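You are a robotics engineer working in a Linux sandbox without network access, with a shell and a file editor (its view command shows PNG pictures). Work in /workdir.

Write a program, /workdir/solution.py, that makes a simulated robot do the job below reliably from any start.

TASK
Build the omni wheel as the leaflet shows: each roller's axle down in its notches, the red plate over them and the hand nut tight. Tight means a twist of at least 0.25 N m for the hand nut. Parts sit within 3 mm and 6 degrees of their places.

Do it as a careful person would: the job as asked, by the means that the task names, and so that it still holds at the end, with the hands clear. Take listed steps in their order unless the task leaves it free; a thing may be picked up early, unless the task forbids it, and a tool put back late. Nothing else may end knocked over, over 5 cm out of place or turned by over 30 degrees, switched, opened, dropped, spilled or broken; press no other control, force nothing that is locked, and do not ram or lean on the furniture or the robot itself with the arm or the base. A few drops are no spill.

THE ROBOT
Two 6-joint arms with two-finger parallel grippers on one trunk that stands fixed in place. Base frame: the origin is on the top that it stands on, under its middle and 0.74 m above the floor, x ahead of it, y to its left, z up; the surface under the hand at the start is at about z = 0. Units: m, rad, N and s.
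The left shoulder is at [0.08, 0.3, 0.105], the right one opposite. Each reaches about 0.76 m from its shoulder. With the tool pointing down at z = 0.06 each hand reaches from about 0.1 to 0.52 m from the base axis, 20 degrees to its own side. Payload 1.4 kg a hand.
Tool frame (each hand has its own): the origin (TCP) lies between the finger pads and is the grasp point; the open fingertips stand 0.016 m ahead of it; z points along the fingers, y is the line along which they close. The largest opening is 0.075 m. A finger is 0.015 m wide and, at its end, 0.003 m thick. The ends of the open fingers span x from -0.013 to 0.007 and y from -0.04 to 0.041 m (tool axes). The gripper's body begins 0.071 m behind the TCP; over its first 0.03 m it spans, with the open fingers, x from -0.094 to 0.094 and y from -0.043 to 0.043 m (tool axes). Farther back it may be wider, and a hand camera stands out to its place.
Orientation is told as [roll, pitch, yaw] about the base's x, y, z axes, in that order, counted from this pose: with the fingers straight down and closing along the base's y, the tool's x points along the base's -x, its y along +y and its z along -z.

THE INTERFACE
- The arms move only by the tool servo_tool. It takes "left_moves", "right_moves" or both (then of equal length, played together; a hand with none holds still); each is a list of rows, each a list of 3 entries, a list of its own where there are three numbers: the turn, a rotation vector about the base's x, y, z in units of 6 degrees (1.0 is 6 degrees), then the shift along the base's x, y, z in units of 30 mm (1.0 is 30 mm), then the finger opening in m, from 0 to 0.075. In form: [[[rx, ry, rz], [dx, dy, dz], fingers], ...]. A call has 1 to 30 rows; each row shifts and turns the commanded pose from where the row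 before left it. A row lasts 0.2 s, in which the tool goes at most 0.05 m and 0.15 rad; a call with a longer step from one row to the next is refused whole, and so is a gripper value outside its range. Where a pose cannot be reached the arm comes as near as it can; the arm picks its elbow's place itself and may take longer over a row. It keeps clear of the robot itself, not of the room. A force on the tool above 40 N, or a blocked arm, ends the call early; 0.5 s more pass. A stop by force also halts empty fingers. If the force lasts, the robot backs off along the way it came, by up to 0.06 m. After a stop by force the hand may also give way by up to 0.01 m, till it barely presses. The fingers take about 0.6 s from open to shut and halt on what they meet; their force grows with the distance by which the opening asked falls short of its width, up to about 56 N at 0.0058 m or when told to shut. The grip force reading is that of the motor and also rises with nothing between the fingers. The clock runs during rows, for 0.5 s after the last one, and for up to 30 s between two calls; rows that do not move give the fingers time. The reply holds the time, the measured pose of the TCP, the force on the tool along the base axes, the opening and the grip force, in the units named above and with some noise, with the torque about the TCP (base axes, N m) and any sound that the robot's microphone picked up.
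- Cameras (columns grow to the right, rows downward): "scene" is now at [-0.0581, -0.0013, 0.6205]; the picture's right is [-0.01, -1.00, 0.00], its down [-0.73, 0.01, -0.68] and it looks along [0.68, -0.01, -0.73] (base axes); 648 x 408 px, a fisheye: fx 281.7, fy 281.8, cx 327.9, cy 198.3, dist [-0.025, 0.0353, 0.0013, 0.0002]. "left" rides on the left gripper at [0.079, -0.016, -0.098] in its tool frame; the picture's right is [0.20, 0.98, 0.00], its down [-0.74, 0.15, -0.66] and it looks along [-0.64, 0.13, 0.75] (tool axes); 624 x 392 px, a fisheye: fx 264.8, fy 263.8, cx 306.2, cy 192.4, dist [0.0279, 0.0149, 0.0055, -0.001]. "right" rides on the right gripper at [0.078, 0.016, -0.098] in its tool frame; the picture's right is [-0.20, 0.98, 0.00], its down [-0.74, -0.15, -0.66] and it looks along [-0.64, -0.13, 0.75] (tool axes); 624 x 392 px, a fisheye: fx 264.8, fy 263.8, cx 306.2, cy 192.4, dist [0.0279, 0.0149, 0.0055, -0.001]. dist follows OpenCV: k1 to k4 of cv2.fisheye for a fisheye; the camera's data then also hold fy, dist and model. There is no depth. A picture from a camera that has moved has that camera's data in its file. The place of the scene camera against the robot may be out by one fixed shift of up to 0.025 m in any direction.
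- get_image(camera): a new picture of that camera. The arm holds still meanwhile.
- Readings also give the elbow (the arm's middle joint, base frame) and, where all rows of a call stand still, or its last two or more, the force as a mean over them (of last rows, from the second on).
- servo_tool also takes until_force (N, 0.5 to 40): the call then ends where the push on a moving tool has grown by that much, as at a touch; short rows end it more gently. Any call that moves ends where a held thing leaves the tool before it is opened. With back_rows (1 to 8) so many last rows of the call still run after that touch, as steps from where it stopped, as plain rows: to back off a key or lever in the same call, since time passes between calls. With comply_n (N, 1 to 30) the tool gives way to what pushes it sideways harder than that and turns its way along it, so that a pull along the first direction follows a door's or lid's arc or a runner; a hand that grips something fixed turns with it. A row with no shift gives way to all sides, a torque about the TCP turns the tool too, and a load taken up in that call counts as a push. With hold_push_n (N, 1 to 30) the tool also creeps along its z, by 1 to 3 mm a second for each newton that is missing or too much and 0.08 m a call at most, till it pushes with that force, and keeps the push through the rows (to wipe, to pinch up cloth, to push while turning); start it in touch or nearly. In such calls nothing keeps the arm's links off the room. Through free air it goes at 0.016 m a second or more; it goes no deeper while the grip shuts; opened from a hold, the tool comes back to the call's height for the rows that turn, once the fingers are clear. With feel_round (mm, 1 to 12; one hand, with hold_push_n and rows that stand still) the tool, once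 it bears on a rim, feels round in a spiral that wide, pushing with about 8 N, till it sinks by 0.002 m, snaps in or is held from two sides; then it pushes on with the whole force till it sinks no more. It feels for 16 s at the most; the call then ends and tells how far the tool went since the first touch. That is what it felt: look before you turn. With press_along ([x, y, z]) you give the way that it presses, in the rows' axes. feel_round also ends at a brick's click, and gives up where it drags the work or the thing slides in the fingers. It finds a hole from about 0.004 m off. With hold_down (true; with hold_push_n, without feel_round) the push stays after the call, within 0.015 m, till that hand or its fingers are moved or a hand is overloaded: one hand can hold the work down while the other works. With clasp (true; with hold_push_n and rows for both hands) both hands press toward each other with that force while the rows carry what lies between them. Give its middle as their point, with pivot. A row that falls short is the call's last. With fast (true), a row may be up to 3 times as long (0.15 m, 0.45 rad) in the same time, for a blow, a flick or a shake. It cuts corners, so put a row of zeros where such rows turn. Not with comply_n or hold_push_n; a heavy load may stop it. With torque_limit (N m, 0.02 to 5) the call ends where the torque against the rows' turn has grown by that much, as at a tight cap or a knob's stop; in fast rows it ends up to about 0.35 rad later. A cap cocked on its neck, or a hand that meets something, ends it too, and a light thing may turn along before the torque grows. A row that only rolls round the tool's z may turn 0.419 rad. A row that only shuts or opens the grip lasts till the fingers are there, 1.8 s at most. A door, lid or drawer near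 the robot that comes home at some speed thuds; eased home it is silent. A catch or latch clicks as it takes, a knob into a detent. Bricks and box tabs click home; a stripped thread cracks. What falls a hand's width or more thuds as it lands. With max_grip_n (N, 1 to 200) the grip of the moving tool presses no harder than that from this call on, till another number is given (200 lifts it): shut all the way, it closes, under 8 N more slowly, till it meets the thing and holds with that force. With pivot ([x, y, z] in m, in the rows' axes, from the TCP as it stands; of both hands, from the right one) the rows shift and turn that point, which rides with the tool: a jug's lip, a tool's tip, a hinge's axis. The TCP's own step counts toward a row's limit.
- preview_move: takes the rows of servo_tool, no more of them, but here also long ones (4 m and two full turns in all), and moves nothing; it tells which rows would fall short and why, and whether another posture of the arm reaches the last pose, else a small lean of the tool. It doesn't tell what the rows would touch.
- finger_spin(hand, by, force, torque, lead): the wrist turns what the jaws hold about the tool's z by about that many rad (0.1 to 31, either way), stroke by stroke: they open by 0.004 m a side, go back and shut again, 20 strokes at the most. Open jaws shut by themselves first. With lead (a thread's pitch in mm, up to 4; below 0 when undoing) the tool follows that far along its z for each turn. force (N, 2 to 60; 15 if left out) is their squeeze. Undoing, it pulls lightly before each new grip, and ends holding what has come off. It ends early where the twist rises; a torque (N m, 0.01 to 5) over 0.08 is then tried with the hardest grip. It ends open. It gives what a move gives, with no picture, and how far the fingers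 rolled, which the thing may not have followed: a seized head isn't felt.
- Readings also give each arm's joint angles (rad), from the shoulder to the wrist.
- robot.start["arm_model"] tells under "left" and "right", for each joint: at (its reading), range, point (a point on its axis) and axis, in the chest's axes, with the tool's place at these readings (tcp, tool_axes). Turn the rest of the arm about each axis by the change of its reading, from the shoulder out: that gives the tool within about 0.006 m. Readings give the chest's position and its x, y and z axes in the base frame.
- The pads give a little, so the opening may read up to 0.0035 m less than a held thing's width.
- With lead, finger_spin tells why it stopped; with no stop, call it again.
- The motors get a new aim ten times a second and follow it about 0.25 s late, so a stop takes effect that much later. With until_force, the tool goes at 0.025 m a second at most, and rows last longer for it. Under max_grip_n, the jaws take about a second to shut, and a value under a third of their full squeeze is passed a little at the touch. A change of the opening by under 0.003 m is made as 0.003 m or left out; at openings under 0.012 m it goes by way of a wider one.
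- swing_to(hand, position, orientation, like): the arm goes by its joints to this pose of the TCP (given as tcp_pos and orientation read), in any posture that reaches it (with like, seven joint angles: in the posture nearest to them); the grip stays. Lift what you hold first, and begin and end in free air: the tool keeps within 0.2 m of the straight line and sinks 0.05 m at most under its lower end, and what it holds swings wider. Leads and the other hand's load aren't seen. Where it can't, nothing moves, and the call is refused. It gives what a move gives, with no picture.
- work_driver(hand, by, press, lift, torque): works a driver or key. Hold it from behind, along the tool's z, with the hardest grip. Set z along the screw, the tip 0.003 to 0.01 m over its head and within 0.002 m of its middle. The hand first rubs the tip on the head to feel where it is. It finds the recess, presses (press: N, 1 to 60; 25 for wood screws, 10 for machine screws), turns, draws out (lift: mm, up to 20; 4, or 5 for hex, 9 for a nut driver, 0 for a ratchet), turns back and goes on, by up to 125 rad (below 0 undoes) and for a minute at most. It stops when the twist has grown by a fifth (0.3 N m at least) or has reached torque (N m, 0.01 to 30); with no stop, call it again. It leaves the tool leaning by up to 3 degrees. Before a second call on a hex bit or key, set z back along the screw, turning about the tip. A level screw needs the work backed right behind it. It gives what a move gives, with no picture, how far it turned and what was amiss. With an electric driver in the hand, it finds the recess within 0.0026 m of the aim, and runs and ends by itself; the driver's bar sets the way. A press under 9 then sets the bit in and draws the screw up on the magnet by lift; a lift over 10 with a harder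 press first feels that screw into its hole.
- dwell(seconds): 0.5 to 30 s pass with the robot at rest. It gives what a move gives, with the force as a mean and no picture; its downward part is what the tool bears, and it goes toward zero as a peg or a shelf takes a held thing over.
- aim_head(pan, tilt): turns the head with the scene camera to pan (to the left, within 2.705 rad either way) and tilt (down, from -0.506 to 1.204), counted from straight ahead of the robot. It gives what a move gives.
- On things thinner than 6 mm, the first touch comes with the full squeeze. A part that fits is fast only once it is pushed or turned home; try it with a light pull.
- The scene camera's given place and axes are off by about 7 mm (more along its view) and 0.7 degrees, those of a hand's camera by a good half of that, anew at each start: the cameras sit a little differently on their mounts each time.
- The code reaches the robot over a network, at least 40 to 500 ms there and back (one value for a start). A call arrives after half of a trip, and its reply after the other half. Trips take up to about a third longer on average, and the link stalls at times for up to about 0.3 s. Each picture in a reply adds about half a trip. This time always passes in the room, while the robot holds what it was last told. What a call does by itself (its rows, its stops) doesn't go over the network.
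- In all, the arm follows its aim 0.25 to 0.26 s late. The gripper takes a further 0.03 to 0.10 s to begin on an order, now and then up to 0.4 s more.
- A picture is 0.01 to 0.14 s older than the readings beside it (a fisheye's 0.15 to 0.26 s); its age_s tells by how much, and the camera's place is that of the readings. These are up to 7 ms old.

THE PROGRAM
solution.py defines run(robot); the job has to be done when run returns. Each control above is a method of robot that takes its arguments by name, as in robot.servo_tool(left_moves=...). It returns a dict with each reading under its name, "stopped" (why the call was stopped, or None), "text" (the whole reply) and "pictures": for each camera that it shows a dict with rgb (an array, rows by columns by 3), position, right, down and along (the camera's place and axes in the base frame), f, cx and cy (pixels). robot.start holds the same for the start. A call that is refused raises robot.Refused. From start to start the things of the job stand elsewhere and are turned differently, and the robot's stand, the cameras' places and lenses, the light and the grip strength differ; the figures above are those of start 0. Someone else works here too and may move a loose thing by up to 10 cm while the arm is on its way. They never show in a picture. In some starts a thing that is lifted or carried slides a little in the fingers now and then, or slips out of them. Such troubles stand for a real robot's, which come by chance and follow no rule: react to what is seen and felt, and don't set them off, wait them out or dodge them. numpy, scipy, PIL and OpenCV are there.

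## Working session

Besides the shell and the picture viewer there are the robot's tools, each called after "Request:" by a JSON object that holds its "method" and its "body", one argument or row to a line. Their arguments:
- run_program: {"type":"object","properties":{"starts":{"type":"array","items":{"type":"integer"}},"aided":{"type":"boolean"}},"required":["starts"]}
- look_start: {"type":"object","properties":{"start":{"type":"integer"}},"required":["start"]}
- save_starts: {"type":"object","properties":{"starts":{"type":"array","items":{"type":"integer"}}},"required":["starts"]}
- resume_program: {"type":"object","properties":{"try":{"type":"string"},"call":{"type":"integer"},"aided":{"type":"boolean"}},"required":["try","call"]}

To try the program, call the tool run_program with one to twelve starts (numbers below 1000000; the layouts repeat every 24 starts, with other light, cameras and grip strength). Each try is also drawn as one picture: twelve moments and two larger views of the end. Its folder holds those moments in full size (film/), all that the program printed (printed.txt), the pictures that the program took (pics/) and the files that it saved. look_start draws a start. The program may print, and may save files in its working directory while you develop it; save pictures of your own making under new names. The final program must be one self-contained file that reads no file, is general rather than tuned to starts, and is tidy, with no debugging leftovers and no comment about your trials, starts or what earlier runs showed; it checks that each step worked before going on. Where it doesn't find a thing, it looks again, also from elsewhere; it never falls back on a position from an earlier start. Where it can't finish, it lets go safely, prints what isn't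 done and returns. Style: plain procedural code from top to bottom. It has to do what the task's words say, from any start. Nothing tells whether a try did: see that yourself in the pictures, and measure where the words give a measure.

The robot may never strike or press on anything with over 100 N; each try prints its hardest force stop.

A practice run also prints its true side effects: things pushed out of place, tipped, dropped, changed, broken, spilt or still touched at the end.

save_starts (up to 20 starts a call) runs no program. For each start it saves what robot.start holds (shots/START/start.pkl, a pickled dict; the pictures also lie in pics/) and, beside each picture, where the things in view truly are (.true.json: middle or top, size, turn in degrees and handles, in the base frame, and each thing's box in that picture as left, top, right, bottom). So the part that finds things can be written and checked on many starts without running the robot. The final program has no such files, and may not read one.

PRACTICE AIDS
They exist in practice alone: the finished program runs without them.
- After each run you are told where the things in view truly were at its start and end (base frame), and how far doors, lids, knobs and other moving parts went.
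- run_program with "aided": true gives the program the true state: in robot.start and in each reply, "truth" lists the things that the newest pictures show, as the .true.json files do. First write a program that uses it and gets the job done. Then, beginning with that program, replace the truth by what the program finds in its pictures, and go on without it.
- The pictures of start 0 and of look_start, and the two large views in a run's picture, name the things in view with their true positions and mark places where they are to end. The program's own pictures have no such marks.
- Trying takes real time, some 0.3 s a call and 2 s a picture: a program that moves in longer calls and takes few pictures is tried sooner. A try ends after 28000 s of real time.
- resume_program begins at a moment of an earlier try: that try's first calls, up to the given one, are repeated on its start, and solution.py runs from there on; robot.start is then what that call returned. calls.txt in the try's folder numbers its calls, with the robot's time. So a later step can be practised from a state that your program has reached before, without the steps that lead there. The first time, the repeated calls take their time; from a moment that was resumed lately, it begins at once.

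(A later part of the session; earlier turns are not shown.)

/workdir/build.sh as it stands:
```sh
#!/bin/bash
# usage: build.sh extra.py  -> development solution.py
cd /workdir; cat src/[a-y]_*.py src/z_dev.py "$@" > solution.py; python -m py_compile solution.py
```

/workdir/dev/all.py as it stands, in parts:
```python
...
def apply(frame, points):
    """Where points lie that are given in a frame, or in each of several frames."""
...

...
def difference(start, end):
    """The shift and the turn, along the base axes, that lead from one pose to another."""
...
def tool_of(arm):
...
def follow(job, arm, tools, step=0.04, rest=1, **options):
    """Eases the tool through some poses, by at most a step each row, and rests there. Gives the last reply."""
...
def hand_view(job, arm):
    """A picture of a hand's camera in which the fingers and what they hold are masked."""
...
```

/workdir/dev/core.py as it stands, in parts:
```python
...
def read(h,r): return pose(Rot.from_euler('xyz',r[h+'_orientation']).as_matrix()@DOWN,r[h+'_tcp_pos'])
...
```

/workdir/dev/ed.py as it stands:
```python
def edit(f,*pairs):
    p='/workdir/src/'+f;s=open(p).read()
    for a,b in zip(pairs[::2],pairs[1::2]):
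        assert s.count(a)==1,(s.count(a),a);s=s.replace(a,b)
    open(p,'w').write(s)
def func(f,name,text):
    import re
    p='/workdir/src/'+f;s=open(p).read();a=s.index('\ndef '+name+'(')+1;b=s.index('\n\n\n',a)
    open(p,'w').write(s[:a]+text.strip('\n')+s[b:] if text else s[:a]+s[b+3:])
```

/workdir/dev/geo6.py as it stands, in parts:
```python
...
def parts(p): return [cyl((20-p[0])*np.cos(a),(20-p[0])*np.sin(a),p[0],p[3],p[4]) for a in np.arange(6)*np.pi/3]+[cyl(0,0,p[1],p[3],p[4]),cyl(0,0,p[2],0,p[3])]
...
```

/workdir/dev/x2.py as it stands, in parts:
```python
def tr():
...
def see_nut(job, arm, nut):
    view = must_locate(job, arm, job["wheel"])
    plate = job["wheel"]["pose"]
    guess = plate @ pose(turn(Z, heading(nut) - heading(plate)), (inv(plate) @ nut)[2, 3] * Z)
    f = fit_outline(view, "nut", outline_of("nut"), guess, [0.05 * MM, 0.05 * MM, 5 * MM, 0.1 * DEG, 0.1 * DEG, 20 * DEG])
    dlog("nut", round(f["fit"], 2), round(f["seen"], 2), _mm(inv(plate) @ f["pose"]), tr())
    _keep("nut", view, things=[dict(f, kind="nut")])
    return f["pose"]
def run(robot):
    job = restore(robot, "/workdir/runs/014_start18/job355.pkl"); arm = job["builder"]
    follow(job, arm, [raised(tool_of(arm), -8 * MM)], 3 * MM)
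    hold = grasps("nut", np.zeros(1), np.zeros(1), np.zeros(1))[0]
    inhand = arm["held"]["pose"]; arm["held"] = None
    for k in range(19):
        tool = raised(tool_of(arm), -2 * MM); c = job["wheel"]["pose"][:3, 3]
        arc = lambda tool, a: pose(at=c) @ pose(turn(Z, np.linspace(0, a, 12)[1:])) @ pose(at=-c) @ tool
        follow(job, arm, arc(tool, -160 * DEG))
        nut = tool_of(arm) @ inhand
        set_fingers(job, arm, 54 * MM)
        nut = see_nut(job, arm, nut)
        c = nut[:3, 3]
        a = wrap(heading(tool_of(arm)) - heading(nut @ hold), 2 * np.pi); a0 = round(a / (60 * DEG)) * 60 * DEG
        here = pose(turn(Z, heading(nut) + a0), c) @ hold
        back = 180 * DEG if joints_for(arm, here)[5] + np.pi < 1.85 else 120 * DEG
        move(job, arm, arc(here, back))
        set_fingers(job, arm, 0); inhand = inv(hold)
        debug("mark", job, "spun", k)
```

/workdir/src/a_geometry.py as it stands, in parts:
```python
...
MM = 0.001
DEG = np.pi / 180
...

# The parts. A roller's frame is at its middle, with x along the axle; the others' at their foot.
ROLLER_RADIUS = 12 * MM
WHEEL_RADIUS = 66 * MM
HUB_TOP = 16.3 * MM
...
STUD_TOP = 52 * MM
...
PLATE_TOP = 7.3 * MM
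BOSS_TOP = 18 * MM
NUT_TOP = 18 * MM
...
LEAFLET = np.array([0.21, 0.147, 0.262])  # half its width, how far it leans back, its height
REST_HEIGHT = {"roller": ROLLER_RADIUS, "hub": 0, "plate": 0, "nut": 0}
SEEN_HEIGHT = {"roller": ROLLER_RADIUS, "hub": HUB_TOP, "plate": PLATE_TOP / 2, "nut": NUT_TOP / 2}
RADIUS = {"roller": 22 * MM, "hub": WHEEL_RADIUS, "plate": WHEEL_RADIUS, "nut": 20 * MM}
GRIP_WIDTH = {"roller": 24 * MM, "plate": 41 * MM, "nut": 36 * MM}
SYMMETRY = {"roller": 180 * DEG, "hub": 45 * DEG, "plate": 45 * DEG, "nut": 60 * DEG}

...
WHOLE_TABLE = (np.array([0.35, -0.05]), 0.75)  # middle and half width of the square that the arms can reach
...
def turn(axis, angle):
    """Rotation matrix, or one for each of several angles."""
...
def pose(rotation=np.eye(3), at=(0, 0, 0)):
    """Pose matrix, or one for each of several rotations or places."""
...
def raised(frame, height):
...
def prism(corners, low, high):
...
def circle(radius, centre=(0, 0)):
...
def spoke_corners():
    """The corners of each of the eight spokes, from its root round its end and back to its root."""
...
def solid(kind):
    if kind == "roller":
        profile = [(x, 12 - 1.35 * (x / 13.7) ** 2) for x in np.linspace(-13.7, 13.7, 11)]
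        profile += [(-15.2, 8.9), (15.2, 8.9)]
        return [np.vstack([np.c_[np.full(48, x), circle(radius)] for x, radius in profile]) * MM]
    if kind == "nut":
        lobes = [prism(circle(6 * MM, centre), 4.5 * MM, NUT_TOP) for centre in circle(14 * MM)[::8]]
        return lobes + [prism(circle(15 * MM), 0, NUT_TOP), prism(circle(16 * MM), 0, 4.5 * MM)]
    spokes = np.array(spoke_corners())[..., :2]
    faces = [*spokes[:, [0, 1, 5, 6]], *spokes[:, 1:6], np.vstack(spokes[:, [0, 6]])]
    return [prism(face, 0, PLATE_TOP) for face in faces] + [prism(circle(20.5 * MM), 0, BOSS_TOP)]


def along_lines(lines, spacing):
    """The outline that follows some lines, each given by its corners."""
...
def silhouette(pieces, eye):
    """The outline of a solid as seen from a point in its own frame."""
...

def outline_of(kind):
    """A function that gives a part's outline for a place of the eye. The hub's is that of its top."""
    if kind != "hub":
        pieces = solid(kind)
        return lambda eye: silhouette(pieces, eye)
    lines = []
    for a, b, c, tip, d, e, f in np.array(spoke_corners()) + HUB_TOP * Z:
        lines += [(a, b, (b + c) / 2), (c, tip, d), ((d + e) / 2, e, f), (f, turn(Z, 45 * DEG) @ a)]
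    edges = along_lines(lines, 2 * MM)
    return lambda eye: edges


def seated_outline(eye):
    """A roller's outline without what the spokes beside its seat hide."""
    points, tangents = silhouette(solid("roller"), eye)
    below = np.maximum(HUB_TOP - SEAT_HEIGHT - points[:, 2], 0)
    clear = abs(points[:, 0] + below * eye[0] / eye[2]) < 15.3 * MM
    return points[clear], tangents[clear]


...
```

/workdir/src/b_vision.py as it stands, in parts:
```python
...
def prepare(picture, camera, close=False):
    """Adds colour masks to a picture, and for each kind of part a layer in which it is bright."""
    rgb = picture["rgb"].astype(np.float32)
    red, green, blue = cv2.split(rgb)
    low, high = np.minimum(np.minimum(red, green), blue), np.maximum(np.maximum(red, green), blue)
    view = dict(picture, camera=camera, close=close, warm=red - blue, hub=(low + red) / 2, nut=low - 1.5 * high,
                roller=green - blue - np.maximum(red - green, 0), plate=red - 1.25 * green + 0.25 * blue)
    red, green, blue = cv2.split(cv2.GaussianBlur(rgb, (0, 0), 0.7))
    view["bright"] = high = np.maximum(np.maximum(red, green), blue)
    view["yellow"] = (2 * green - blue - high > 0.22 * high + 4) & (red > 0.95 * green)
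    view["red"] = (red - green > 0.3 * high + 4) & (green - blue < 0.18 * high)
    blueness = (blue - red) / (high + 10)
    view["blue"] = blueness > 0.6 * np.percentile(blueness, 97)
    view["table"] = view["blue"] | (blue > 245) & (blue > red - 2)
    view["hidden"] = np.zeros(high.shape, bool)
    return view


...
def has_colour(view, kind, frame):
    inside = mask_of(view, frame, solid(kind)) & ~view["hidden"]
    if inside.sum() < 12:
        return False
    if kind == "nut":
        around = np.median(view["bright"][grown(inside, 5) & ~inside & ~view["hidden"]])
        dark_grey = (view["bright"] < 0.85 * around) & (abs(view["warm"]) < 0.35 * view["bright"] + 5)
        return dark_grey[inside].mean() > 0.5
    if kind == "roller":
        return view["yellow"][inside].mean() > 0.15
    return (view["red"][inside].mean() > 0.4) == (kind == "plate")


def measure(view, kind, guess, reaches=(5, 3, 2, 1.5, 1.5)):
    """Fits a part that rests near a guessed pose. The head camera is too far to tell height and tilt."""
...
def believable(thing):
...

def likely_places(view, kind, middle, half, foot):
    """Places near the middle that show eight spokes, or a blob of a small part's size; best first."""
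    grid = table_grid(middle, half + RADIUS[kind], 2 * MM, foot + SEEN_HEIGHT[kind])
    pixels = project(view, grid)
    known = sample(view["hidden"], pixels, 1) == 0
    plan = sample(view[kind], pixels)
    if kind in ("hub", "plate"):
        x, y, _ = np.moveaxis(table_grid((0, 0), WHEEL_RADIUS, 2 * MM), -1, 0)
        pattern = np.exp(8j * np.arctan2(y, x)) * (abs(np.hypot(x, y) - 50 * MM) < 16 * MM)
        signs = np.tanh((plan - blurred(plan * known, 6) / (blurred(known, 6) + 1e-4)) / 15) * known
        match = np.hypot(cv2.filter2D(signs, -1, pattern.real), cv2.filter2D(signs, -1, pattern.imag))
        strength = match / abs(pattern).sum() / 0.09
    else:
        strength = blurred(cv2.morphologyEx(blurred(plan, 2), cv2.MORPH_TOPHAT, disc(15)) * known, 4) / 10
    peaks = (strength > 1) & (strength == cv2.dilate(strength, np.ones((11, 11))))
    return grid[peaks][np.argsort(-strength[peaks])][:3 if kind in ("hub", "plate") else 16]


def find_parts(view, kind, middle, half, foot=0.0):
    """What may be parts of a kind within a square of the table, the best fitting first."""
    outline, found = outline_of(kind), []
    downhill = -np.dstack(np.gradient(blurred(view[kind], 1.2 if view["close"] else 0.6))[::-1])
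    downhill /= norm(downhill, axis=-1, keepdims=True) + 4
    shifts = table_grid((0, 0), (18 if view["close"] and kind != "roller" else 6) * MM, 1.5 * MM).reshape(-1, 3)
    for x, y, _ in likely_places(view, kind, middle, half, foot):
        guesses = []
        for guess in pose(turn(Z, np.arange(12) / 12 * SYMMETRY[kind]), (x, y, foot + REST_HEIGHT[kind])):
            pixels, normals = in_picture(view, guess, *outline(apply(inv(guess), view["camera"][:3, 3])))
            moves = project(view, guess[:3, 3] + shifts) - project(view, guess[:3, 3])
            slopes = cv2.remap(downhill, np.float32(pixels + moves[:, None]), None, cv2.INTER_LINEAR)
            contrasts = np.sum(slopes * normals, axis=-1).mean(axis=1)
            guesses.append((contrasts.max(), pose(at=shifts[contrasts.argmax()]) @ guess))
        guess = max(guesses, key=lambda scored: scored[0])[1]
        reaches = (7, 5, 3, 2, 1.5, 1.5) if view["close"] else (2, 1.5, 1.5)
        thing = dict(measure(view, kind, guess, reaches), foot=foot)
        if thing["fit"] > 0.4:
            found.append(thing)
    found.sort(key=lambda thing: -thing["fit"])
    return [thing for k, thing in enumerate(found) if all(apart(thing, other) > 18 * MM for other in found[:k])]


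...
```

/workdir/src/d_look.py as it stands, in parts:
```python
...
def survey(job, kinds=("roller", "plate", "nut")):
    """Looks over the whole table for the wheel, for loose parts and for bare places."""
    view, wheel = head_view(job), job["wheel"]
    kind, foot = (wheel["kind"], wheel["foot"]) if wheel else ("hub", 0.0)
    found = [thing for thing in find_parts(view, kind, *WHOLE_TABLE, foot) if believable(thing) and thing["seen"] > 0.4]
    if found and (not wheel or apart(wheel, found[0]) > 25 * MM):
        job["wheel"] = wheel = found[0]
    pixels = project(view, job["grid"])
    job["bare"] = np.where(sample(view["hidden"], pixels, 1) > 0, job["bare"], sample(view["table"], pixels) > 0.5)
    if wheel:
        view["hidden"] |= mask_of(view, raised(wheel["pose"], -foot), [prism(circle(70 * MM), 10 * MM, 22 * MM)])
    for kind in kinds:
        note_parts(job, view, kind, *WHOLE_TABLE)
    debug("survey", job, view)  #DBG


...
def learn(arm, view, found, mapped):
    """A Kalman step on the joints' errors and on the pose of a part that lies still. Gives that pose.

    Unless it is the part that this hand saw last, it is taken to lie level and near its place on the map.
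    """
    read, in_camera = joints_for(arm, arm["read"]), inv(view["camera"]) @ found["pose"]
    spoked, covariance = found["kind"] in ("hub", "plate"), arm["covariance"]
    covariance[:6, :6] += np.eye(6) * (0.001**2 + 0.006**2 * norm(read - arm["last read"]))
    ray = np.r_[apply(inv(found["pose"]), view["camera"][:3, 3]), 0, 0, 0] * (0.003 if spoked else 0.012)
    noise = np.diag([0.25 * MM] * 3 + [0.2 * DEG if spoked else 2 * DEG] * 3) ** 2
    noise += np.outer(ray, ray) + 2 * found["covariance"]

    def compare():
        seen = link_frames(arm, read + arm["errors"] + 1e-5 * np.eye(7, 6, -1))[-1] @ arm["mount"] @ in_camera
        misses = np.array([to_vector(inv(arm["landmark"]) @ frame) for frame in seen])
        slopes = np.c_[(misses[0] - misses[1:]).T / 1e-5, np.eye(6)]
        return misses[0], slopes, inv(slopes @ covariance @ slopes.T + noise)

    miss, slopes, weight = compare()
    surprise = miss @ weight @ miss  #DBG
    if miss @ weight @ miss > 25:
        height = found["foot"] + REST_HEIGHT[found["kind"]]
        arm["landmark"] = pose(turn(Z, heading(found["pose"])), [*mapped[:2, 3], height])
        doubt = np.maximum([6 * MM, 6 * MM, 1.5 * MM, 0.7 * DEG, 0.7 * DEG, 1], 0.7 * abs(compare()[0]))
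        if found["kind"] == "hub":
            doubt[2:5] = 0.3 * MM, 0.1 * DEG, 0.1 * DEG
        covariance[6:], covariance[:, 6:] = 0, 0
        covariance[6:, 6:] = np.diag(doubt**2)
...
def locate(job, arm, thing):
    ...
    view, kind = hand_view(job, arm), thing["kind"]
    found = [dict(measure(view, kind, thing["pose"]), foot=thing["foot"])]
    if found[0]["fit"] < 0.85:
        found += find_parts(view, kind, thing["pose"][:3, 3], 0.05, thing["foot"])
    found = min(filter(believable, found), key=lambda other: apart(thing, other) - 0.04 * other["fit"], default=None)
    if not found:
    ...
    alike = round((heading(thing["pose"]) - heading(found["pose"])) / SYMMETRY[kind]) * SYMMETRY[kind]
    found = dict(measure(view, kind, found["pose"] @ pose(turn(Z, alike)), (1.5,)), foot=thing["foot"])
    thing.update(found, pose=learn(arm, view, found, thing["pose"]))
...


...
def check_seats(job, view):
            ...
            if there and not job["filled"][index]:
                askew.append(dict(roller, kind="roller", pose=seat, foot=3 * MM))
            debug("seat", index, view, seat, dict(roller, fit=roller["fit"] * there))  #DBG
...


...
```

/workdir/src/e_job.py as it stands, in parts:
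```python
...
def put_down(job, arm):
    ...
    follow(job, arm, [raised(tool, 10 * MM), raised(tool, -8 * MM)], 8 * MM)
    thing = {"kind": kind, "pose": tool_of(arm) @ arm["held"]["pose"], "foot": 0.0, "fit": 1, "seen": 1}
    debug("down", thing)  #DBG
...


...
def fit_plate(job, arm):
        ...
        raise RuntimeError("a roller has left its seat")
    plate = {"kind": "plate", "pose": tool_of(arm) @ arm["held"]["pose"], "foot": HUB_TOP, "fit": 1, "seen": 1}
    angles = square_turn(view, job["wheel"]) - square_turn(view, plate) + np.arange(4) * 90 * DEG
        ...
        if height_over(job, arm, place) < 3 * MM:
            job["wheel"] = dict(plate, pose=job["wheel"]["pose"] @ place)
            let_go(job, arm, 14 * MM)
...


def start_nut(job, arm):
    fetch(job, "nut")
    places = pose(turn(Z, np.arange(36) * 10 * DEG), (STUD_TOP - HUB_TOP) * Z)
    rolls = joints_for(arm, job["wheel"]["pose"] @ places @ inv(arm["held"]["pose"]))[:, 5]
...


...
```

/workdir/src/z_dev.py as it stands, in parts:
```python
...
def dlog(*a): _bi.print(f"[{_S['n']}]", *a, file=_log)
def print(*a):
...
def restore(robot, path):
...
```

View /workdir/dev/m.png

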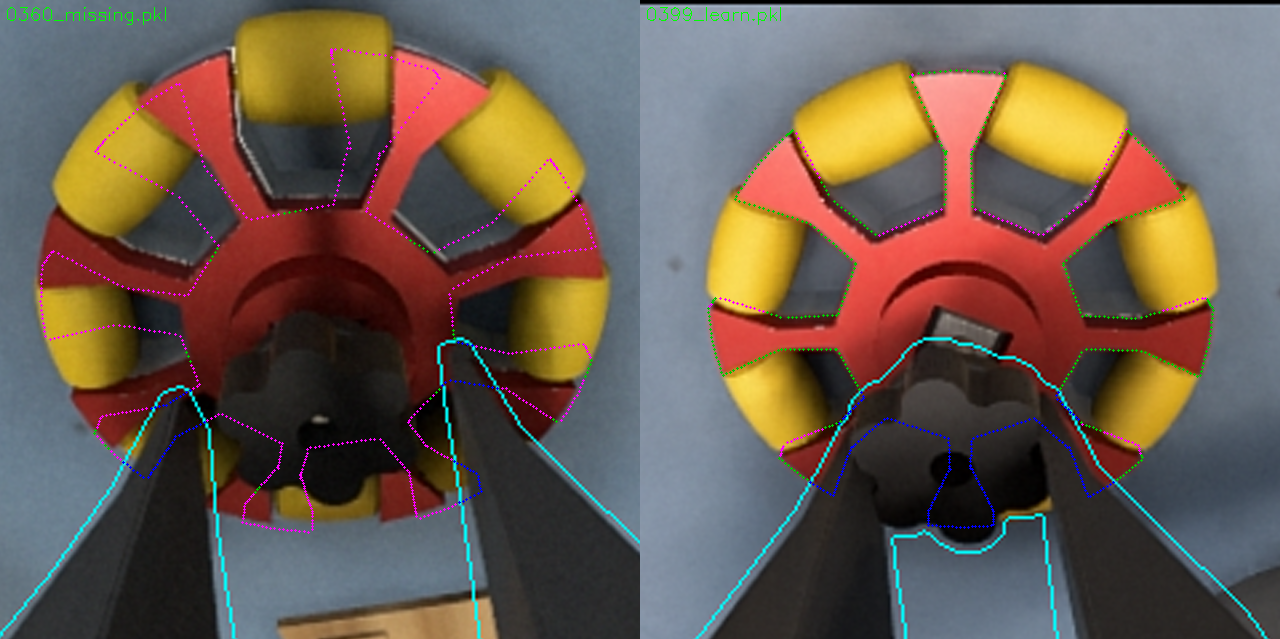

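```bash
cd /workdir/dev && cat > e1.py <<'EOF'
from ed import *
edit('a_geometry.py','''# The parts. A roller's frame is at its middle, with x along the axle; the others' at their foot.
''','''# The parts; "wheel" is the hub with the plate on it. A roller's frame is at its middle, with x along
# the axle; the others' frames are at their foot.
''','''"hub": 0, "plate": 0, "nut": 0}''','''"hub": 0, "wheel": 0, "plate": 0, "nut": 0}''',
'''SEEN_HEIGHT = {"roller": ROLLER_RADIUS, "hub": HUB_TOP, "plate": PLATE_TOP / 2, "nut": NUT_TOP / 2}''',
'''SEEN_HEIGHT = {"roller": ROLLER_RADIUS, "hub": HUB_TOP, "wheel": HUB_TOP + PLATE_TOP, "plate": PLATE_TOP / 2,
               "nut": NUT_TOP / 2}''','''"hub": WHEEL_RADIUS, "plate"''','''"hub": WHEEL_RADIUS, "wheel": WHEEL_RADIUS, "plate"''',
'''"hub": 45 * DEG, "plate": 45 * DEG, "nut": 60 * DEG}''','''"hub": 45 * DEG, "wheel": 45 * DEG, "plate": 45 * DEG, "nut": 60 * DEG}
SPOKED = ("hub", "wheel", "plate")''',
'''    return [prism(face, 0, PLATE_TOP) for face in faces] + [prism(circle(20.5 * MM), 0, BOSS_TOP)]''',
'''    if kind == "hub":
        return [prism(face, 0, HUB_TOP) for face in faces]
    plate = [prism(face, 0, PLATE_TOP) for face in faces] + [prism(circle(20.5 * MM), 0, BOSS_TOP)]
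    return [piece + (kind == "wheel") * HUB_TOP * Z for piece in plate]''')
func('a_geometry.py','outline_of','''
def outline_of(kind):
    """A function that gives a part's outline for a place of the eye. Of hub and wheel it is that of the top."""
    pieces, lines = solid(kind), []
    if kind not in ("hub", "wheel"):
        return lambda eye: silhouette(pieces, eye)
    for a, b, c, tip, d, e, f in np.array(spoke_corners()) + SEEN_HEIGHT[kind] * Z:
        past_notches = [(a, b, (b + c) / 2), (c, tip, d), ((d + e) / 2, e, f)]
        lines += (past_notches if kind == "hub" else [(a, b, c, tip, d, e, f)]) + [(f, turn(Z, 45 * DEG) @ a)]
    points, tangents = along_lines(lines, 2 * MM)

    def facing_away(eye):
        rays = (eye - points) / (eye[2] - SEEN_HEIGHT[kind])
        past_nut = np.min([norm((points + rise * rays)[:, :2], axis=1) for rise in (0.012, 0.025, 0.038)], axis=0)
        clear = (np.cross(rays, tangents)[:, 2] < 0.05) & (past_nut > 21 * MM)
        return points[clear], tangents[clear]

    return facing_away if kind == "wheel" else lambda eye: (points, tangents)
''')
edit('b_vision.py','''    red, green, blue = cv2.split(cv2.GaussianBlur''','''    view["wheel"] = view["plate"]
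    red, green, blue = cv2.split(cv2.GaussianBlur''','''== (kind == "plate")''','''== (kind != "hub")''',
'def likely_places(view, kind, middle, half, foot):','def likely_places(view, kind, middle, half):','foot + SEEN_HEIGHT','SEEN_HEIGHT',
'''    if kind in ("hub", "plate"):''','''    if kind in SPOKED:''','''3 if kind in ("hub", "plate")''','3 if kind in SPOKED','half, foot=0.0):','half):',
'in likely_places(view, kind, middle, half, foot)','in likely_places(view, kind, middle, half)','foot + REST_HEIGHT','REST_HEIGHT','dict(measure(view, kind, guess, reaches), foot=foot)','measure(view, kind, guess, reaches)')
edit('d_look.py','''    kind, foot = (wheel["kind"], wheel["foot"]) if wheel else ("hub", 0.0)
    found = [thing for thing in find_parts(view, kind, *WHOLE_TABLE, foot) if believable(thing) and thing["seen"] > 0.4]
''','''    found = find_parts(view, wheel["kind"] if wheel else "hub", *WHOLE_TABLE)
    found = [thing for thing in found if believable(thing) and thing["seen"] > 0.4]
''','raised(wheel["pose"], -foot)','wheel["pose"]','found["kind"] in ("hub", "plate")','found["kind"] in SPOKED',
'''        height = found["foot"] + REST_HEIGHT[found["kind"]]
''','','[*mapped[:2, 3], height]','[*mapped[:2, 3], REST_HEIGHT[found["kind"]]]','if found["kind"] == "hub":','if found["kind"] in ("hub", "wheel"):',
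'[dict(measure(view, kind, thing["pose"]), foot=thing["foot"])]','[measure(view, kind, thing["pose"])]',', 0.05, thing["foot"])',', 0.05)',
'dict(measure(view, kind, found["pose"] @ pose(turn(Z, alike)), (1.5,)), foot=thing["foot"])','measure(view, kind, found["pose"] @ pose(turn(Z, alike)), (1.5,))',', foot=3 * MM','')
edit('e_job.py','''@ arm["held"]["pose"], "foot": 0.0, ''','''@ arm["held"]["pose"], ''',''', "foot": HUB_TOP, "fit": 1, "seen": 1}''','}',
'''job["wheel"] = dict(plate, pose=job["wheel"]["pose"] @ place)''','''job["wheel"]["kind"] = "wheel"''','(STUD_TOP - HUB_TOP) * Z','STUD_TOP * Z')
EOF
python e1.py; cd ..; grep -n '"foot"' src/*.py; sed -i 's|    follow(job, arm, \[raised(tool_of(arm), -8|    job["wheel"].update(kind="wheel", pose=raised(job["wheel"]["pose"], -HUB_TOP)); arm["landmark"] = raised(arm["landmark"], -HUB_TOP)\n&|' dev/x2.py; ./build.sh dev/x2.py
```

```text
(no output)
```

Request:
{"method": "resume_program", "body": {
  "try": "014_start18",
  "call": 355,
  "aided": true
}}

```text
start 18: the program ran to its end; ended at 1140 s after 127 calls; force stops 0; side effects: omni nut is still touched; picture: runs/017_start18/film.png
truly, at the start (base frame, m): omni wheel hub middle [0.332, -0.197, 0.026], turned -46.0 degrees; rubber roller middle [0.089, 0.041, 0.012], turned 172.0 degrees; rubber roller middle [0.368, -0.085, 0.012], turned -149.0 degrees; rubber roller middle [0.201, 0.152, 0.012], turned -39.0 degrees; rubber roller middle [0.402, -0.273, 0.012], turned -38.0 degrees; rubber roller middle [0.224, -0.244, 0.012], turned 87.0 degrees; rubber roller middle [0.625, -0.319, 0.012], turned -117.0 degrees; rubber roller middle [0.253, -0.32, 0.012], turned -122.0 degrees; rubber roller middle [0.326,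 -0.425, 0.012], turned -130.0 degrees; clamp plate middle [0.726, -0.392, 0.009], turned 39.0 degrees; hand nut middle [0.281, 0.054, 0.009], turned 50.0 degrees; roller rack middle [0.473, -0.326, 0.004], turned -45.0 degrees; leaflet middle [0.615, -0.03, 0.133], turned -56.0 degrees; roller rack middle [0.169, -0.022, 0.004], turned -45.0 degrees
truly, at the end (base frame, m): omni wheel hub middle [0.285, -0.147, 0.026], turned -169.0 degrees; rubber roller middle [0.296, -0.203, 0.014], turned 12.0 degrees; rubber roller middle [0.341, -0.135, 0.014], turned 102.0 degrees; rubber roller middle [0.316, -0.098, 0.014], turned 147.0 degrees; rubber roller middle [0.253, -0.195, 0.014], turned -33.0 degrees; rubber roller middle [0.273, -0.09, 0.014], turned 12.0 degrees; rubber roller middle [0.333, -0.178, 0.014], turned -123.0 degrees; rubber roller middle [0.228, -0.158, 0.014], turned 101.0 degrees; rubber roller middle [0.237, -0.114, 0.014], turned 56.0 degrees; clamp plate middle [0.285, -0.146, 0.026], turned -79.0 degrees; hand nut middle [0.285, -0.147, 0.044], turned 43.0 degrees; roller rack middle [0.169, -0.022, 0.004], turned -45.0 degrees; roller rack middle [0.473, -0.326, 0.004], turned -45.0 degrees; leaflet middle [0.615, -0.03, 0.133], turned -56.0 degrees
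```

```bash
cd /workdir; grep "\] nut" runs/017_start18/dbg.txt | sed 's/array//g' | cut -c1-170; grep "learn" runs/017_start18/dbg.txt | cut -c18-48 | paste -sd' '; tail -n 14 runs/017_start18/dbg.txt | cut -c1-170
```

```text
[360] nut 0.68 1.0 [  0.1  -0.   40.4   0.1   0.1 -18.6] [('l hub', ([ 331., -198.,   26.]), -58.0, 0), ('d nut', ([ 331., -198.,   51.]), 13.0, 0)]
[366] nut 0.65 0.99 [   0.    -0.1   39.5    0.1    0.  -112. ] [('l hub', ([ 328., -198.,   26.]), -64.0, 0), ('d nut', ([ 328., -198.,   50.]), -146.0, 0)]
[373] nut 0.68 1.0 [ -0.   -0.   39.3   0.1   0.  -82.7] [('l hub', ([ 326., -194.,   26.]), -71.0, 0), ('d nut', ([ 326., -194.,   50.]), 55.0, 0)]
[380] nut 0.83 1.0 [  0.1  -0.   39.    0.    0.1 -54.7] [('l hub', ([ 320., -193.,   26.]), -79.0, 0), ('d nut', ([ 320., -193.,   49.]), -103.0, 0)]
[386] nut 0.7 1.0 [ -0.   -0.1  38.2   0.1   0.  -87.5] [('l hub', ([ 318., -191.,   26.]), -84.0, 0), ('d nut', ([ 318., -191.,   49.]), 98.0, 0)]
[393] nut 0.67 1.0 [  0.1  -0.1  37.8   0.    0.1 -59.1] [('l hub', ([ 317., -187.,   26.]), -92.0, 0), ('d nut', ([ 317., -187.,   48.]), -60.0, 0)]
[400] nut 0.69 1.0 [  0.1  -0.   37.5  -0.    0.1 -30.5] [('l hub', ([ 314., -184.,   26.]), -98.0, 0), ('d nut', ([ 314., -184.,   48.]), 141.0, 0)]
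[406] nut 0.72 1.0 [  0.1  -0.1  36.9   0.    0.  -60.4] [('l hub', ([ 311., -183.,   26.]), -106.0, 0), ('d nut', ([ 311., -183.,   47.]), -18.0, 0)]
[413] nut 0.72 1.0 [  0.1  -0.   36.7   0.    0.1 -30.6] [('l hub', ([ 306., -180.,   26.]), -115.0, 0), ('d nut', ([ 306., -180.,   47.]), -176.0, 0)]
[419] nut 0.71 1.0 [  0.   -0.1  35.9   0.1   0.1 -62.2] [('l hub', ([ 303., -177.,   26.]), -122.0, 0), ('d nut', ([ 303., -177.,   46.]), 25.0, 0)]
[426] nut 0.69 1.0 [  0.1  -0.1  35.6   0.1   0.1 -29.2] [('l hub', ([ 300., -172.,   26.]), -132.0, 0), ('d nut', ([ 300., -172.,   46.]), -133.0, 0)]
[433] nut 0.73 1.0 [ 0.1 -0.2 35.   0.1  0.1  1.1] [('l hub', ([ 297., -167.,   26.]), -143.0, 0), ('d nut', ([ 297., -167.,   45.]), 69.0, 0)]
[439] nut 0.61 1.0 [  0.   -0.1  34.7   0.1   0.1 -26.2] [('l hub', ([ 295., -165.,   26.]), -152.0, 0), ('d nut', ([ 295., -165.,   45.]), -89.0, 0)]
[446] nut 0.68 1.0 [ 0.1 -0.1 34.   0.1  0.1  7.5] [('l hub', ([ 292., -160.,   26.]), -164.0, 0), ('d nut', ([ 292., -160.,   44.]), 113.0, 0)]
[453] nut 0.89 1.0 [ 0.1  0.  33.4  0.   0.1 38.3] [('l hub', ([ 291., -156.,   26.]), 97.0, 0), ('d nut', ([ 291., -156.,   44.]), -45.0, 0)]
[459] nut 0.71 1.0 [ 0.1  0.1 33.9 -0.   0.1 21.2] [('l hub', ([ 292., -156.,   26.]), -59.0, 0), ('d nut', ([ 292., -156.,   44.]), 157.0, 0)]
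[466] nut 0.82 1.0 [ 0.1  0.1 33.6 -0.   0.1 64.1] [('l hub', ([ 290., -152.,   26.]), 145.0, 0), ('d nut', ([ 290., -152.,   44.]), -1.0, 0)]
[473] nut 0.86 1.0 [ -0.1   0.1  33.8  -0.1   0.1 107.4] [('l hub', ([ 289., -148.,   26.]), -11.0, 0), ('d nut', ([ 289., -148.,   44.]), -159.0, 0)]
[479] nut 0.7 1.0 [ 0.1  0.1 33.7 -0.   0.1 91.9] [('l hub', ([ 286., -147.,   26.]), -168.0, 0), ('d nut', ([ 286., -147.,   44.]), 43.0, 0)]
 fit 0.99 seen 0.83 sur 269 mis  fit 0.99 seen 0.80 sur 221 mis  fit 0.99 seen 0.84 sur 381 mis  fit 0.99 seen 0.84 sur 478 mis  fit 0.99 seen 0.83 sur 139 mis  fit 0.99 seen 0.79 sur 446 mis  fit 0.99 seen 0.80 sur 332 mis  fit 1.00 seen 0.78 sur 365 mis  fit 1.00 seen 0.80 sur 593 mis  fit 1.00 seen 0.78 sur 253 mis  fit 1.00 seen 0.81 sur 901 mis  fit 0.99 seen 0.83 sur 776 mis  fit 1.00 seen 0.77 sur 493 mis  fit 1.00 seen 0.81 sur 1012 mi  fit 0.99 seen 0.83 sur 653 mis  fit 1.00 seen 0.75 sur 2118 mi  fit 1.00 seen 0.78 sur 3069 mi  fit 1.00 seen 0.79 sur 3039 mi  fit 1.00 seen 0.82 sur 2578 mi
[474]   > servo r 26 [0.2 1.8 0.2]  t 1115.8 [ 288.  -149.    58.4] F [1.9, 0.4, 0.7] Tz -0.02 w 0.0538 
[474] lag [-0.8 -0.2  2.7] [0.  0.2 0.2]
[475]   > servo r 2 [0. 0. 0.]  t 1117.8 [ 288.4 -148.9   58.5] F [1.6, 0.7, -0.4] Tz -0.01 w 0.035 
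[475] MARK spun 17 481
[476]   > servo r 30 [-3.4  2.2  0.1]  t 1124.7 [ 282.9 -143.5   58.3] F [0.9, 0.2, -0.2] Tz 0.11 w 0.035 
[477]   > servo r 4 [ 0.   0.1 -0.1]  t 1126.5 [ 283.  -143.6   58.2] F [1.2, 0.6, 0.0] Tz 0.14 w 0.035 
[478]   > servo r 2 [0. 0. 0.]  t 1128.0 [ 284.  -144.8   57.9] F [0.3, 0.6, 0.1] Tz 0.03 w 0.0538 
[479] learn wheel fit 1.00 seen 0.82 sur 2578 miss [ 1.3 -3.   0.3 -0.1 -0.1 -0. ] err [-2.9  0.8 -0.4 -0.8 -0.3 -2. ] at [ 297.6 -154.8    0.    -0.     0.  -171. ] 
[479] nut 0.7 1.0 [ 0.1  0.1 33.7 -0.   0.1 91.9] [('l hub', array([ 286., -147.,   26.]), -168.0, 0), ('d nut', array([ 286., -147.,   44.]), 43.0, 0)]
[480]   > servo r 30 [ 1.6  0.3 -0.1]  t 1135.8 [ 286.4 -147.4   58.3] F [1.5, 0.0, -1.1] Tz -0.05 w 0.0538 
[481]   > servo r 8 [ 0.1  0.3 -0.2]  t 1138.3 [ 285.8 -146.1   57.7] F [1.1, 0.3, -1.1] Tz -0.04 w 0.0538 
[481] lag [-1.3 -0.2  2.1] [-0.1  0.1  0.2]
[482]   > servo r 2 [0. 0. 0.]  t 1139.8 [ 286.3 -145.9   57.4] F [0.8, 0.8, 0.6] Tz 0.03 w 0.035 
[482] MARK spun 18 504
```

```bash
cd /workdir; ls runs/017_start18/job44*; sed -n '1p;$p' runs/017_start18/calls.txt; python - <<'EOF'
s=open('dev/x2.py').read()
s=s[:s.index('def run')]+'''def run(robot):
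    job = restore(robot, "/workdir/runs/017_start18/job449.pkl"); arm = job["builder"]
    tool = tool_of(arm); c = apply(tool, [-0.5 * MM, 0, 9 * MM]); r0 = arm["read"]
    arc = lambda tool, a: pose(at=c) @ pose(turn(Z, a)) @ pose(at=-c) @ tool
    for d in (10, 20, 30):
        follow(job, arm, [raised(tool, -d * MM)], 3 * MM, rest=3); dlog(np.r_[difference(r0, arm["read"])] * [1000, 1000, 1000, 57, 57, 57])
    hand_view(job, arm); dlog(tr())
    for a in range(5, 100, 5):
        r = follow(job, arm, [arc(raised(tool, -30 * MM), -a * DEG)], rest=3)
        hand_view(job, arm); dlog("a", a, "T", r["right_torque"], r["right_ft_force"], np.r_[difference(r0, arm["read"])] * [1000, 1000, 1000, 57, 57, 57], tr())
'''
open('dev/x3.py','w').write(s)
EOF
./build.sh dev/x3.py; cd dev; python show.py 017_start18 70 366_n 439_n 453_n
```

```text
runs/017_start18/job442.pkl
runs/017_start18/job449.pkl
1 1.4 s aim_head
482 1139.8 s servo_tool
```

Request:
{"method": "resume_program", "body": {
  "try": "017_start18",
  "call": 449,
  "aided": true
}}

```text
start 18: the program ran to its end; ended at 1097 s after 42 calls; force stops 0; side effects: omni nut is still touched; picture: runs/018_start18/film.png
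truly, at the start (base frame, m): omni wheel hub middle [0.332, -0.197, 0.026], turned -46.0 degrees; rubber roller middle [0.089, 0.041, 0.012], turned 172.0 degrees; rubber roller middle [0.368, -0.085, 0.012], turned -149.0 degrees; rubber roller middle [0.201, 0.152, 0.012], turned -39.0 degrees; rubber roller middle [0.402, -0.273, 0.012], turned -38.0 degrees; rubber roller middle [0.224, -0.244, 0.012], turned 87.0 degrees; rubber roller middle [0.625, -0.319, 0.012], turned -117.0 degrees; rubber roller middle [0.253, -0.32, 0.012], turned -122.0 degrees; rubber roller middle [0.326, -0.425, 0.012], turned -130.0 degrees; clamp plate middle [0.726, -0.392, 0.009], turned 39.0 degrees; hand nut middle [0.281, 0.054, 0.009], turned 50.0 degrees; roller rack middle [0.473, -0.326, 0.004], turned -45.0 degrees; leaflet middle [0.615, -0.03, 0.133], turned -56.0 degrees; roller rack middle [0.169, -0.022, 0.004], turned -45.0 degrees
truly, at the end (base frame, m): omni wheel hub middle [0.292, -0.161, 0.026], turned -178.0 degrees; rubber roller middle [0.294, -0.218, 0.014], turned 1.0 degrees; rubber roller middle [0.35, -0.159, 0.014], turned 92.0 degrees; rubber roller middle [0.332, -0.118, 0.014], turned 136.0 degrees; rubber roller middle [0.252, -0.202, 0.014], turned -44.0 degrees; rubber roller middle [0.291, -0.102, 0.014], turned 1.0 degrees; rubber roller middle [0.334, -0.2, 0.014], turned -134.0 degrees; rubber roller middle [0.235, -0.162, 0.014], turned 91.0 degrees; rubber roller middle [0.25, -0.121, 0.014], turned 45.0 degrees; clamp plate middle [0.293, -0.16, 0.026], turned -88.0 degrees; hand nut middle [0.292, -0.161, 0.044], turned 23.0 degrees; roller rack middle [0.169, -0.022, 0.004], turned -45.0 degrees; roller rack middle [0.473,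 -0.326, 0.004], turned -45.0 degrees; leaflet middle [0.615, -0.03, 0.133], turned -56.0 degrees
```

```bash
cd /workdir; head -7 runs/018_start18/dbg.txt; grep "\] a " runs/018_start18/dbg.txt | sed 's/array//g' | cut -c1-200
```

```text
[450]   > servo r 10 [-0.7 -0.1 -8.8]  t 1038.2 [ 292.8 -159.4   56. ] F [4.2, 2.8, 8.1] Tz -0.07 w 0.0347 
[450] [ 0.2  0.5 -0.4  0.2 -0.1  0.1]
[451]   > servo r 11 [  0.   0. -10.]  t 1041.3 [ 292.7 -159.3   55.5] F [4.4, 2.4, 15.0] Tz -0.08 w 0.0347 
[451] [ 0.1  0.6 -0.9  0.2 -0.5  0.2]
[452]   > servo r 11 [  0.   0. -10.]  t 1044.4 [ 292.6 -159.8   54.9] F [1.0, 1.7, 19.7] Tz -0.08 w 0.0347 
[452] [ 0.   0.1 -1.5  0.4 -1.   0.2]
[453] [('l hub', array([ 291., -160.,   26.]), -164.0, 0), ('d nut', array([ 291., -160.,   44.]), 113.0, 0)]
[455] a 5 T [-0.03, 0.74, 0.09] [-1.8, -0.2, 18.7] [-0.6 -0.4 -1.7  0.6 -1.5 -3.4] [('l hub', ([ 291., -160.,   26.]), -164.0, 0), ('d nut', ([ 291., -160.,   44.]), 110.0, 0)]
[457] a 10 T [-0.09, 0.92, 0.09] [-0.6, 1.2, 18.9] [-0.7 -0.7 -1.8  0.3 -1.8 -8.5] [('l hub', ([ 291., -160.,   26.]), -164.0, 0), ('d nut', ([ 291., -160.,   44.]), 105.0, 0)]
[459] a 15 T [-0.31, 1.06, 0.09] [0.2, 2.4, 19.6] [ -1.   -0.7  -1.9   0.3  -1.9 -12.9] [('l hub', ([ 291., -160.,   26.]), -164.0, 0), ('d nut', ([ 291., -160.,   44.]), 100.0, 0)]
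[461] a 20 T [-0.3, 1.1, 0.09] [-0.5, 1.9, 19.1] [ -0.8  -0.8  -1.8   0.3  -2.  -17.4] [('l hub', ([ 291., -160.,   26.]), -164.0, 0), ('d nut', ([ 291., -160.,   44.]), 96.0, 0)]
[463] a 25 T [0.05, 0.11, 0.12] [-4.8, 1.0, 17.2] [ -1.   -0.9  -2.    0.2  -1.8 -23.3] [('l hub', ([ 291., -160.,   26.]), -164.0, 0), ('d nut', ([ 291., -160.,   44.]), 90.0, 0)]
[465] a 30 T [-0.26, 0.67, 0.05] [-0.9, 2.5, 18.4] [ -0.9  -1.   -1.8   0.3  -1.9 -28.2] [('l hub', ([ 291., -160.,   26.]), -164.0, 0), ('d nut', ([ 291., -160.,   44.]), 85.0, 0)]
[467] a 35 T [-0.16, 0.51, 0.07] [-1.2, 1.9, 18.3] [ -1.4  -1.2  -1.8   0.5  -1.8 -32.9] [('l hub', ([ 291., -160.,   26.]), -164.0, 0), ('d nut', ([ 291., -160.,   44.]), 80.0, 0)]
[469] a 40 T [-0.04, 0.7, 0.08] [-1.4, 0.8, 18.2] [ -1.4  -1.5  -1.9   0.3  -1.9 -38. ] [('l hub', ([ 291., -160.,   26.]), -164.0, 0), ('d nut', ([ 291., -160.,   44.]), 75.0, 0)]
[471] a 45 T [-0.04, 0.61, 0.09] [-1.9, 0.9, 17.8] [ -1.6  -1.4  -1.8   0.5  -1.8 -43. ] [('l hub', ([ 291., -160.,   26.]), -164.0, 0), ('d nut', ([ 291., -160.,   44.]), 70.0, 0)]
[473] a 50 T [-0.06, 0.43, 0.11] [-1.7, 0.8, 18.1] [ -1.3  -1.6  -1.8   0.6  -1.8 -47.8] [('l hub', ([ 291., -160.,   26.]), -164.0, 0), ('d nut', ([ 291., -160.,   44.]), 65.0, 0)]
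[475] a 55 T [0.14, 0.39, 0.11] [-1.1, 0.3, 17.6] [ -1.7  -1.5  -2.    0.5  -1.8 -52.8] [('l hub', ([ 291., -160.,   26.]), -164.0, 0), ('d nut', ([ 291., -160.,   44.]), 60.0, 0)]
[477] a 60 T [-0.13, 0.23, 0.2] [-1.0, 0.8, 17.0] [ -2.   -1.5  -1.9   0.5  -1.6 -57.5] [('l hub', ([ 291., -160.,   26.]), -164.0, 0), ('d nut', ([ 291., -160.,   44.]), 55.0, 0)]
[479] a 65 T [0.03, 0.3, 0.24] [-1.1, 0.2, 18.0] [ -2.1  -1.7  -1.8   0.6  -1.6 -62.1] [('l hub', ([ 291., -160.,   26.]), -164.0, 0), ('d nut', ([ 291., -160.,   44.]), 51.0, 0)]
[481] a 70 T [0.14, 0.23, 0.34] [-1.4, -0.4, 16.6] [ -2.3  -1.8  -1.9   0.5  -1.6 -66.3] [('l hub', ([ 291., -160.,   26.]), -164.0, 0), ('d nut', ([ 291., -160.,   44.]), 47.0, 0)]
[483] a 75 T [0.05, 0.22, 0.44] [-1.5, -0.2, 17.4] [ -2.5  -1.7  -1.8   0.6  -1.6 -70.5] [('l hub', ([ 291., -160.,   26.]), -164.0, 0), ('d nut', ([ 291., -160.,   44.]), 43.0, 0)]
[485] a 80 T [0.07, 0.07, 0.45] [-1.6, -0.2, 16.8] [ -2.3  -1.8  -1.8   0.7  -1.3 -75.5] [('l hub', ([ 291., -161.,   26.]), -167.0, 0), ('d nut', ([ 291., -161.,   44.]), 38.0, 0)]
[487] a 85 T [0.08, -0.08, 0.49] [-0.9, -0.7, 18.0] [ -2.   -1.9  -2.1   0.7  -1.1 -80.5] [('l hub', ([ 292., -161.,   26.]), -171.0, 0), ('d nut', ([ 292., -161.,   44.]), 33.0, 0)]
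[489] a 90 T [0.17, -0.04, 0.5] [-0.6, -0.6, 17.0] [ -1.9  -1.7  -2.1   0.8  -1.  -85.2] [('l hub', ([ 292., -160.,   26.]), -174.0, 0), ('d nut', ([ 292., -160.,   44.]), 28.0, 0)]
[491] a 95 T [0.08, -0.1, 0.5] [-0.2, -0.3, 17.8] [ -1.5  -2.   -2.2   1.   -1.  -90.1] [('l hub', ([ 292., -161.,   26.]), -178.0, 0), ('d nut', ([ 292., -161.,   44.]), 24.0, 0)]
```

View /workdir/dev/m.png

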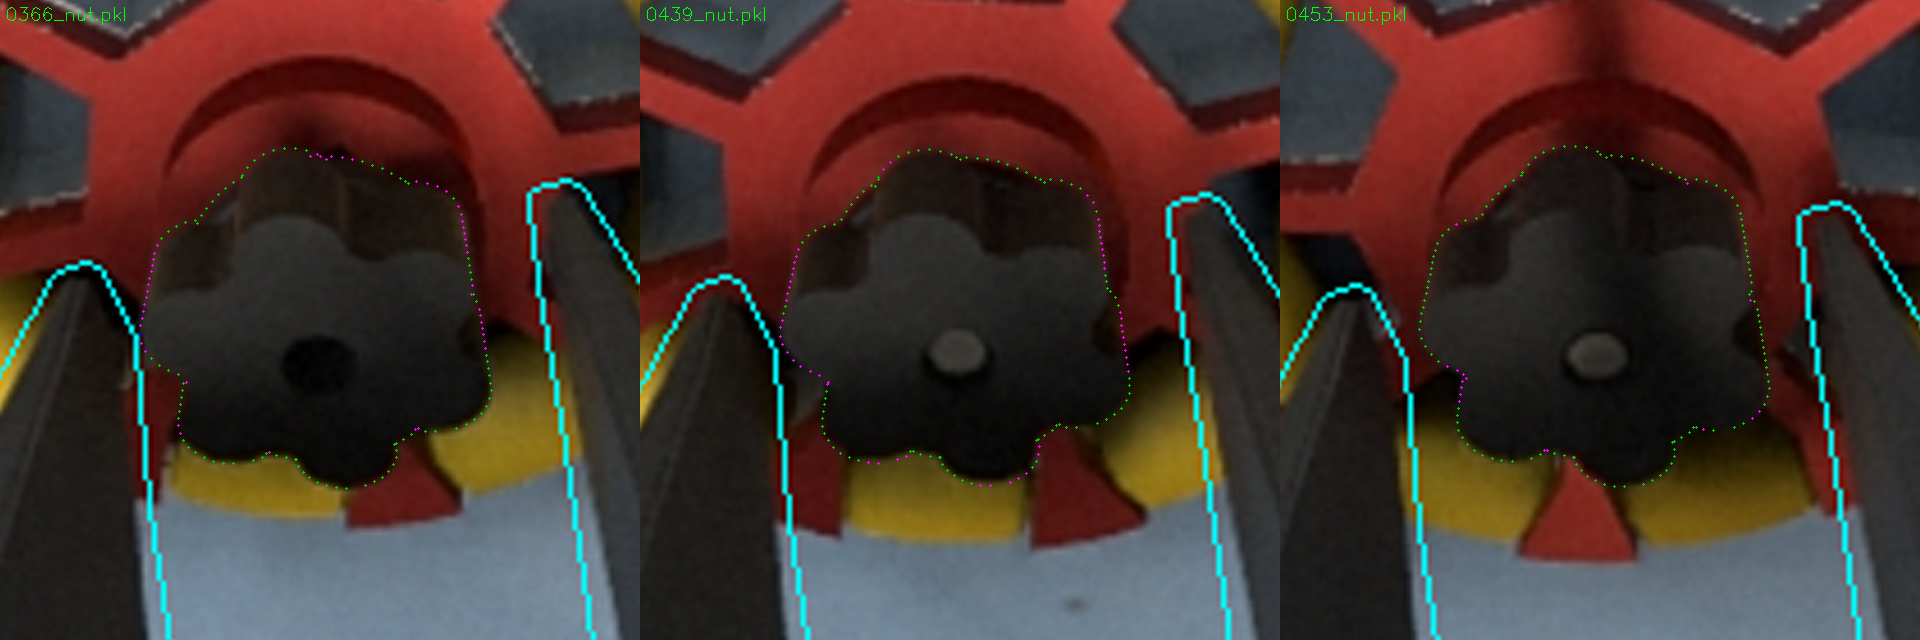

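```bash
cd /workdir/dev; cat t_scene.py | head -40; python -c "
import pickle;L=pickle.load(open('layouts.pkl','rb'));print(type(L),len(L));print(L[7][:2] if isinstance(L[7],list) else L[7])" | cut -c1-700
```

```text
from load import *
LY=pickle.load(open('layouts.pkl','rb'));B=[np.array([.06,.3,0]),np.array([.06,-.3,0])];EE=[];YE=[]
for s in range(26):
    t0=time.time();c=pickle.load(open(f'../shots/{s}/start.pkl','rb'))['pictures']['scene'];v=prepare(c,stated_camera(c));v['close']=False
    v['camera']=true_head_camera(v,B);sh=(v['camera'][:3,3]-c['position'])*1000
    L=find_leaflet(v);t=[t for t in LY[s%24] if t['name']=='leaflet'][0]
    if L is None: print(s,'no leaflet',v['lf']);continue
    v['hidden']=leaflet_mask(v,L);n,d=find_table(v,L)
    px=np.dstack(np.indices(v['hidden'].shape)[::-1]);v['hidden']|=(on_plane(v,px,0)@n.T>d).any(-1)
    th=[x for k in RADIUS for x in find_parts(v,k,(.35,-.1),.7)]
    E=[];ex=[]
    for x in th:
        tt=min([t for t in LY[s%24] if t['name'].endswith(x['kind'])],key=lambda t:norm(t['centre']-x['pose'][:3,3]));e=(x['pose'][:3,3]-tt['centre'])[:2]*1000
        if norm(e)>30: ex.append(f"{x['kind'][0]}{x['pose'][:2,3]*100}{x['fit']:.2f}")
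        else:
            E.append(f"{x['kind'][0]}{x['fit']*100:.0f}");EE.append(e)
            if x['kind']=='roller': YE.append(wrap(heading(x['pose'])/DEG-tt['yaw'],180))
    print(s,'tab',round(np.arctan2(n[0,1],n[0,0])/DEG),(d*100).round(),*E,'X',*ex,round(time.time()-t0,1))
print(np.mean(EE,0),np.std(EE,0),np.percentile(np.abs(YE),[50,90,99]))
<class 'dict'> 24
[{'name': 'omni wheel hub', 'centre': [0.312, -0.253, 0.026], 'size': [0.128, 0.128, 0.052], 'yaw': 136.0, 'tilt': 0, 'foot_top_z': [0.0, 0.052], 'box': [547, 121, 627, 217]}, {'name': 'rubber roller', 'centre': [0.112, -0.081, 0.017], 'size': [0.042, 0.024, 0.024], 'yaw': -133.0, 'tilt': 0, 'foot_top_z': [0.005, 0.029]}]
```

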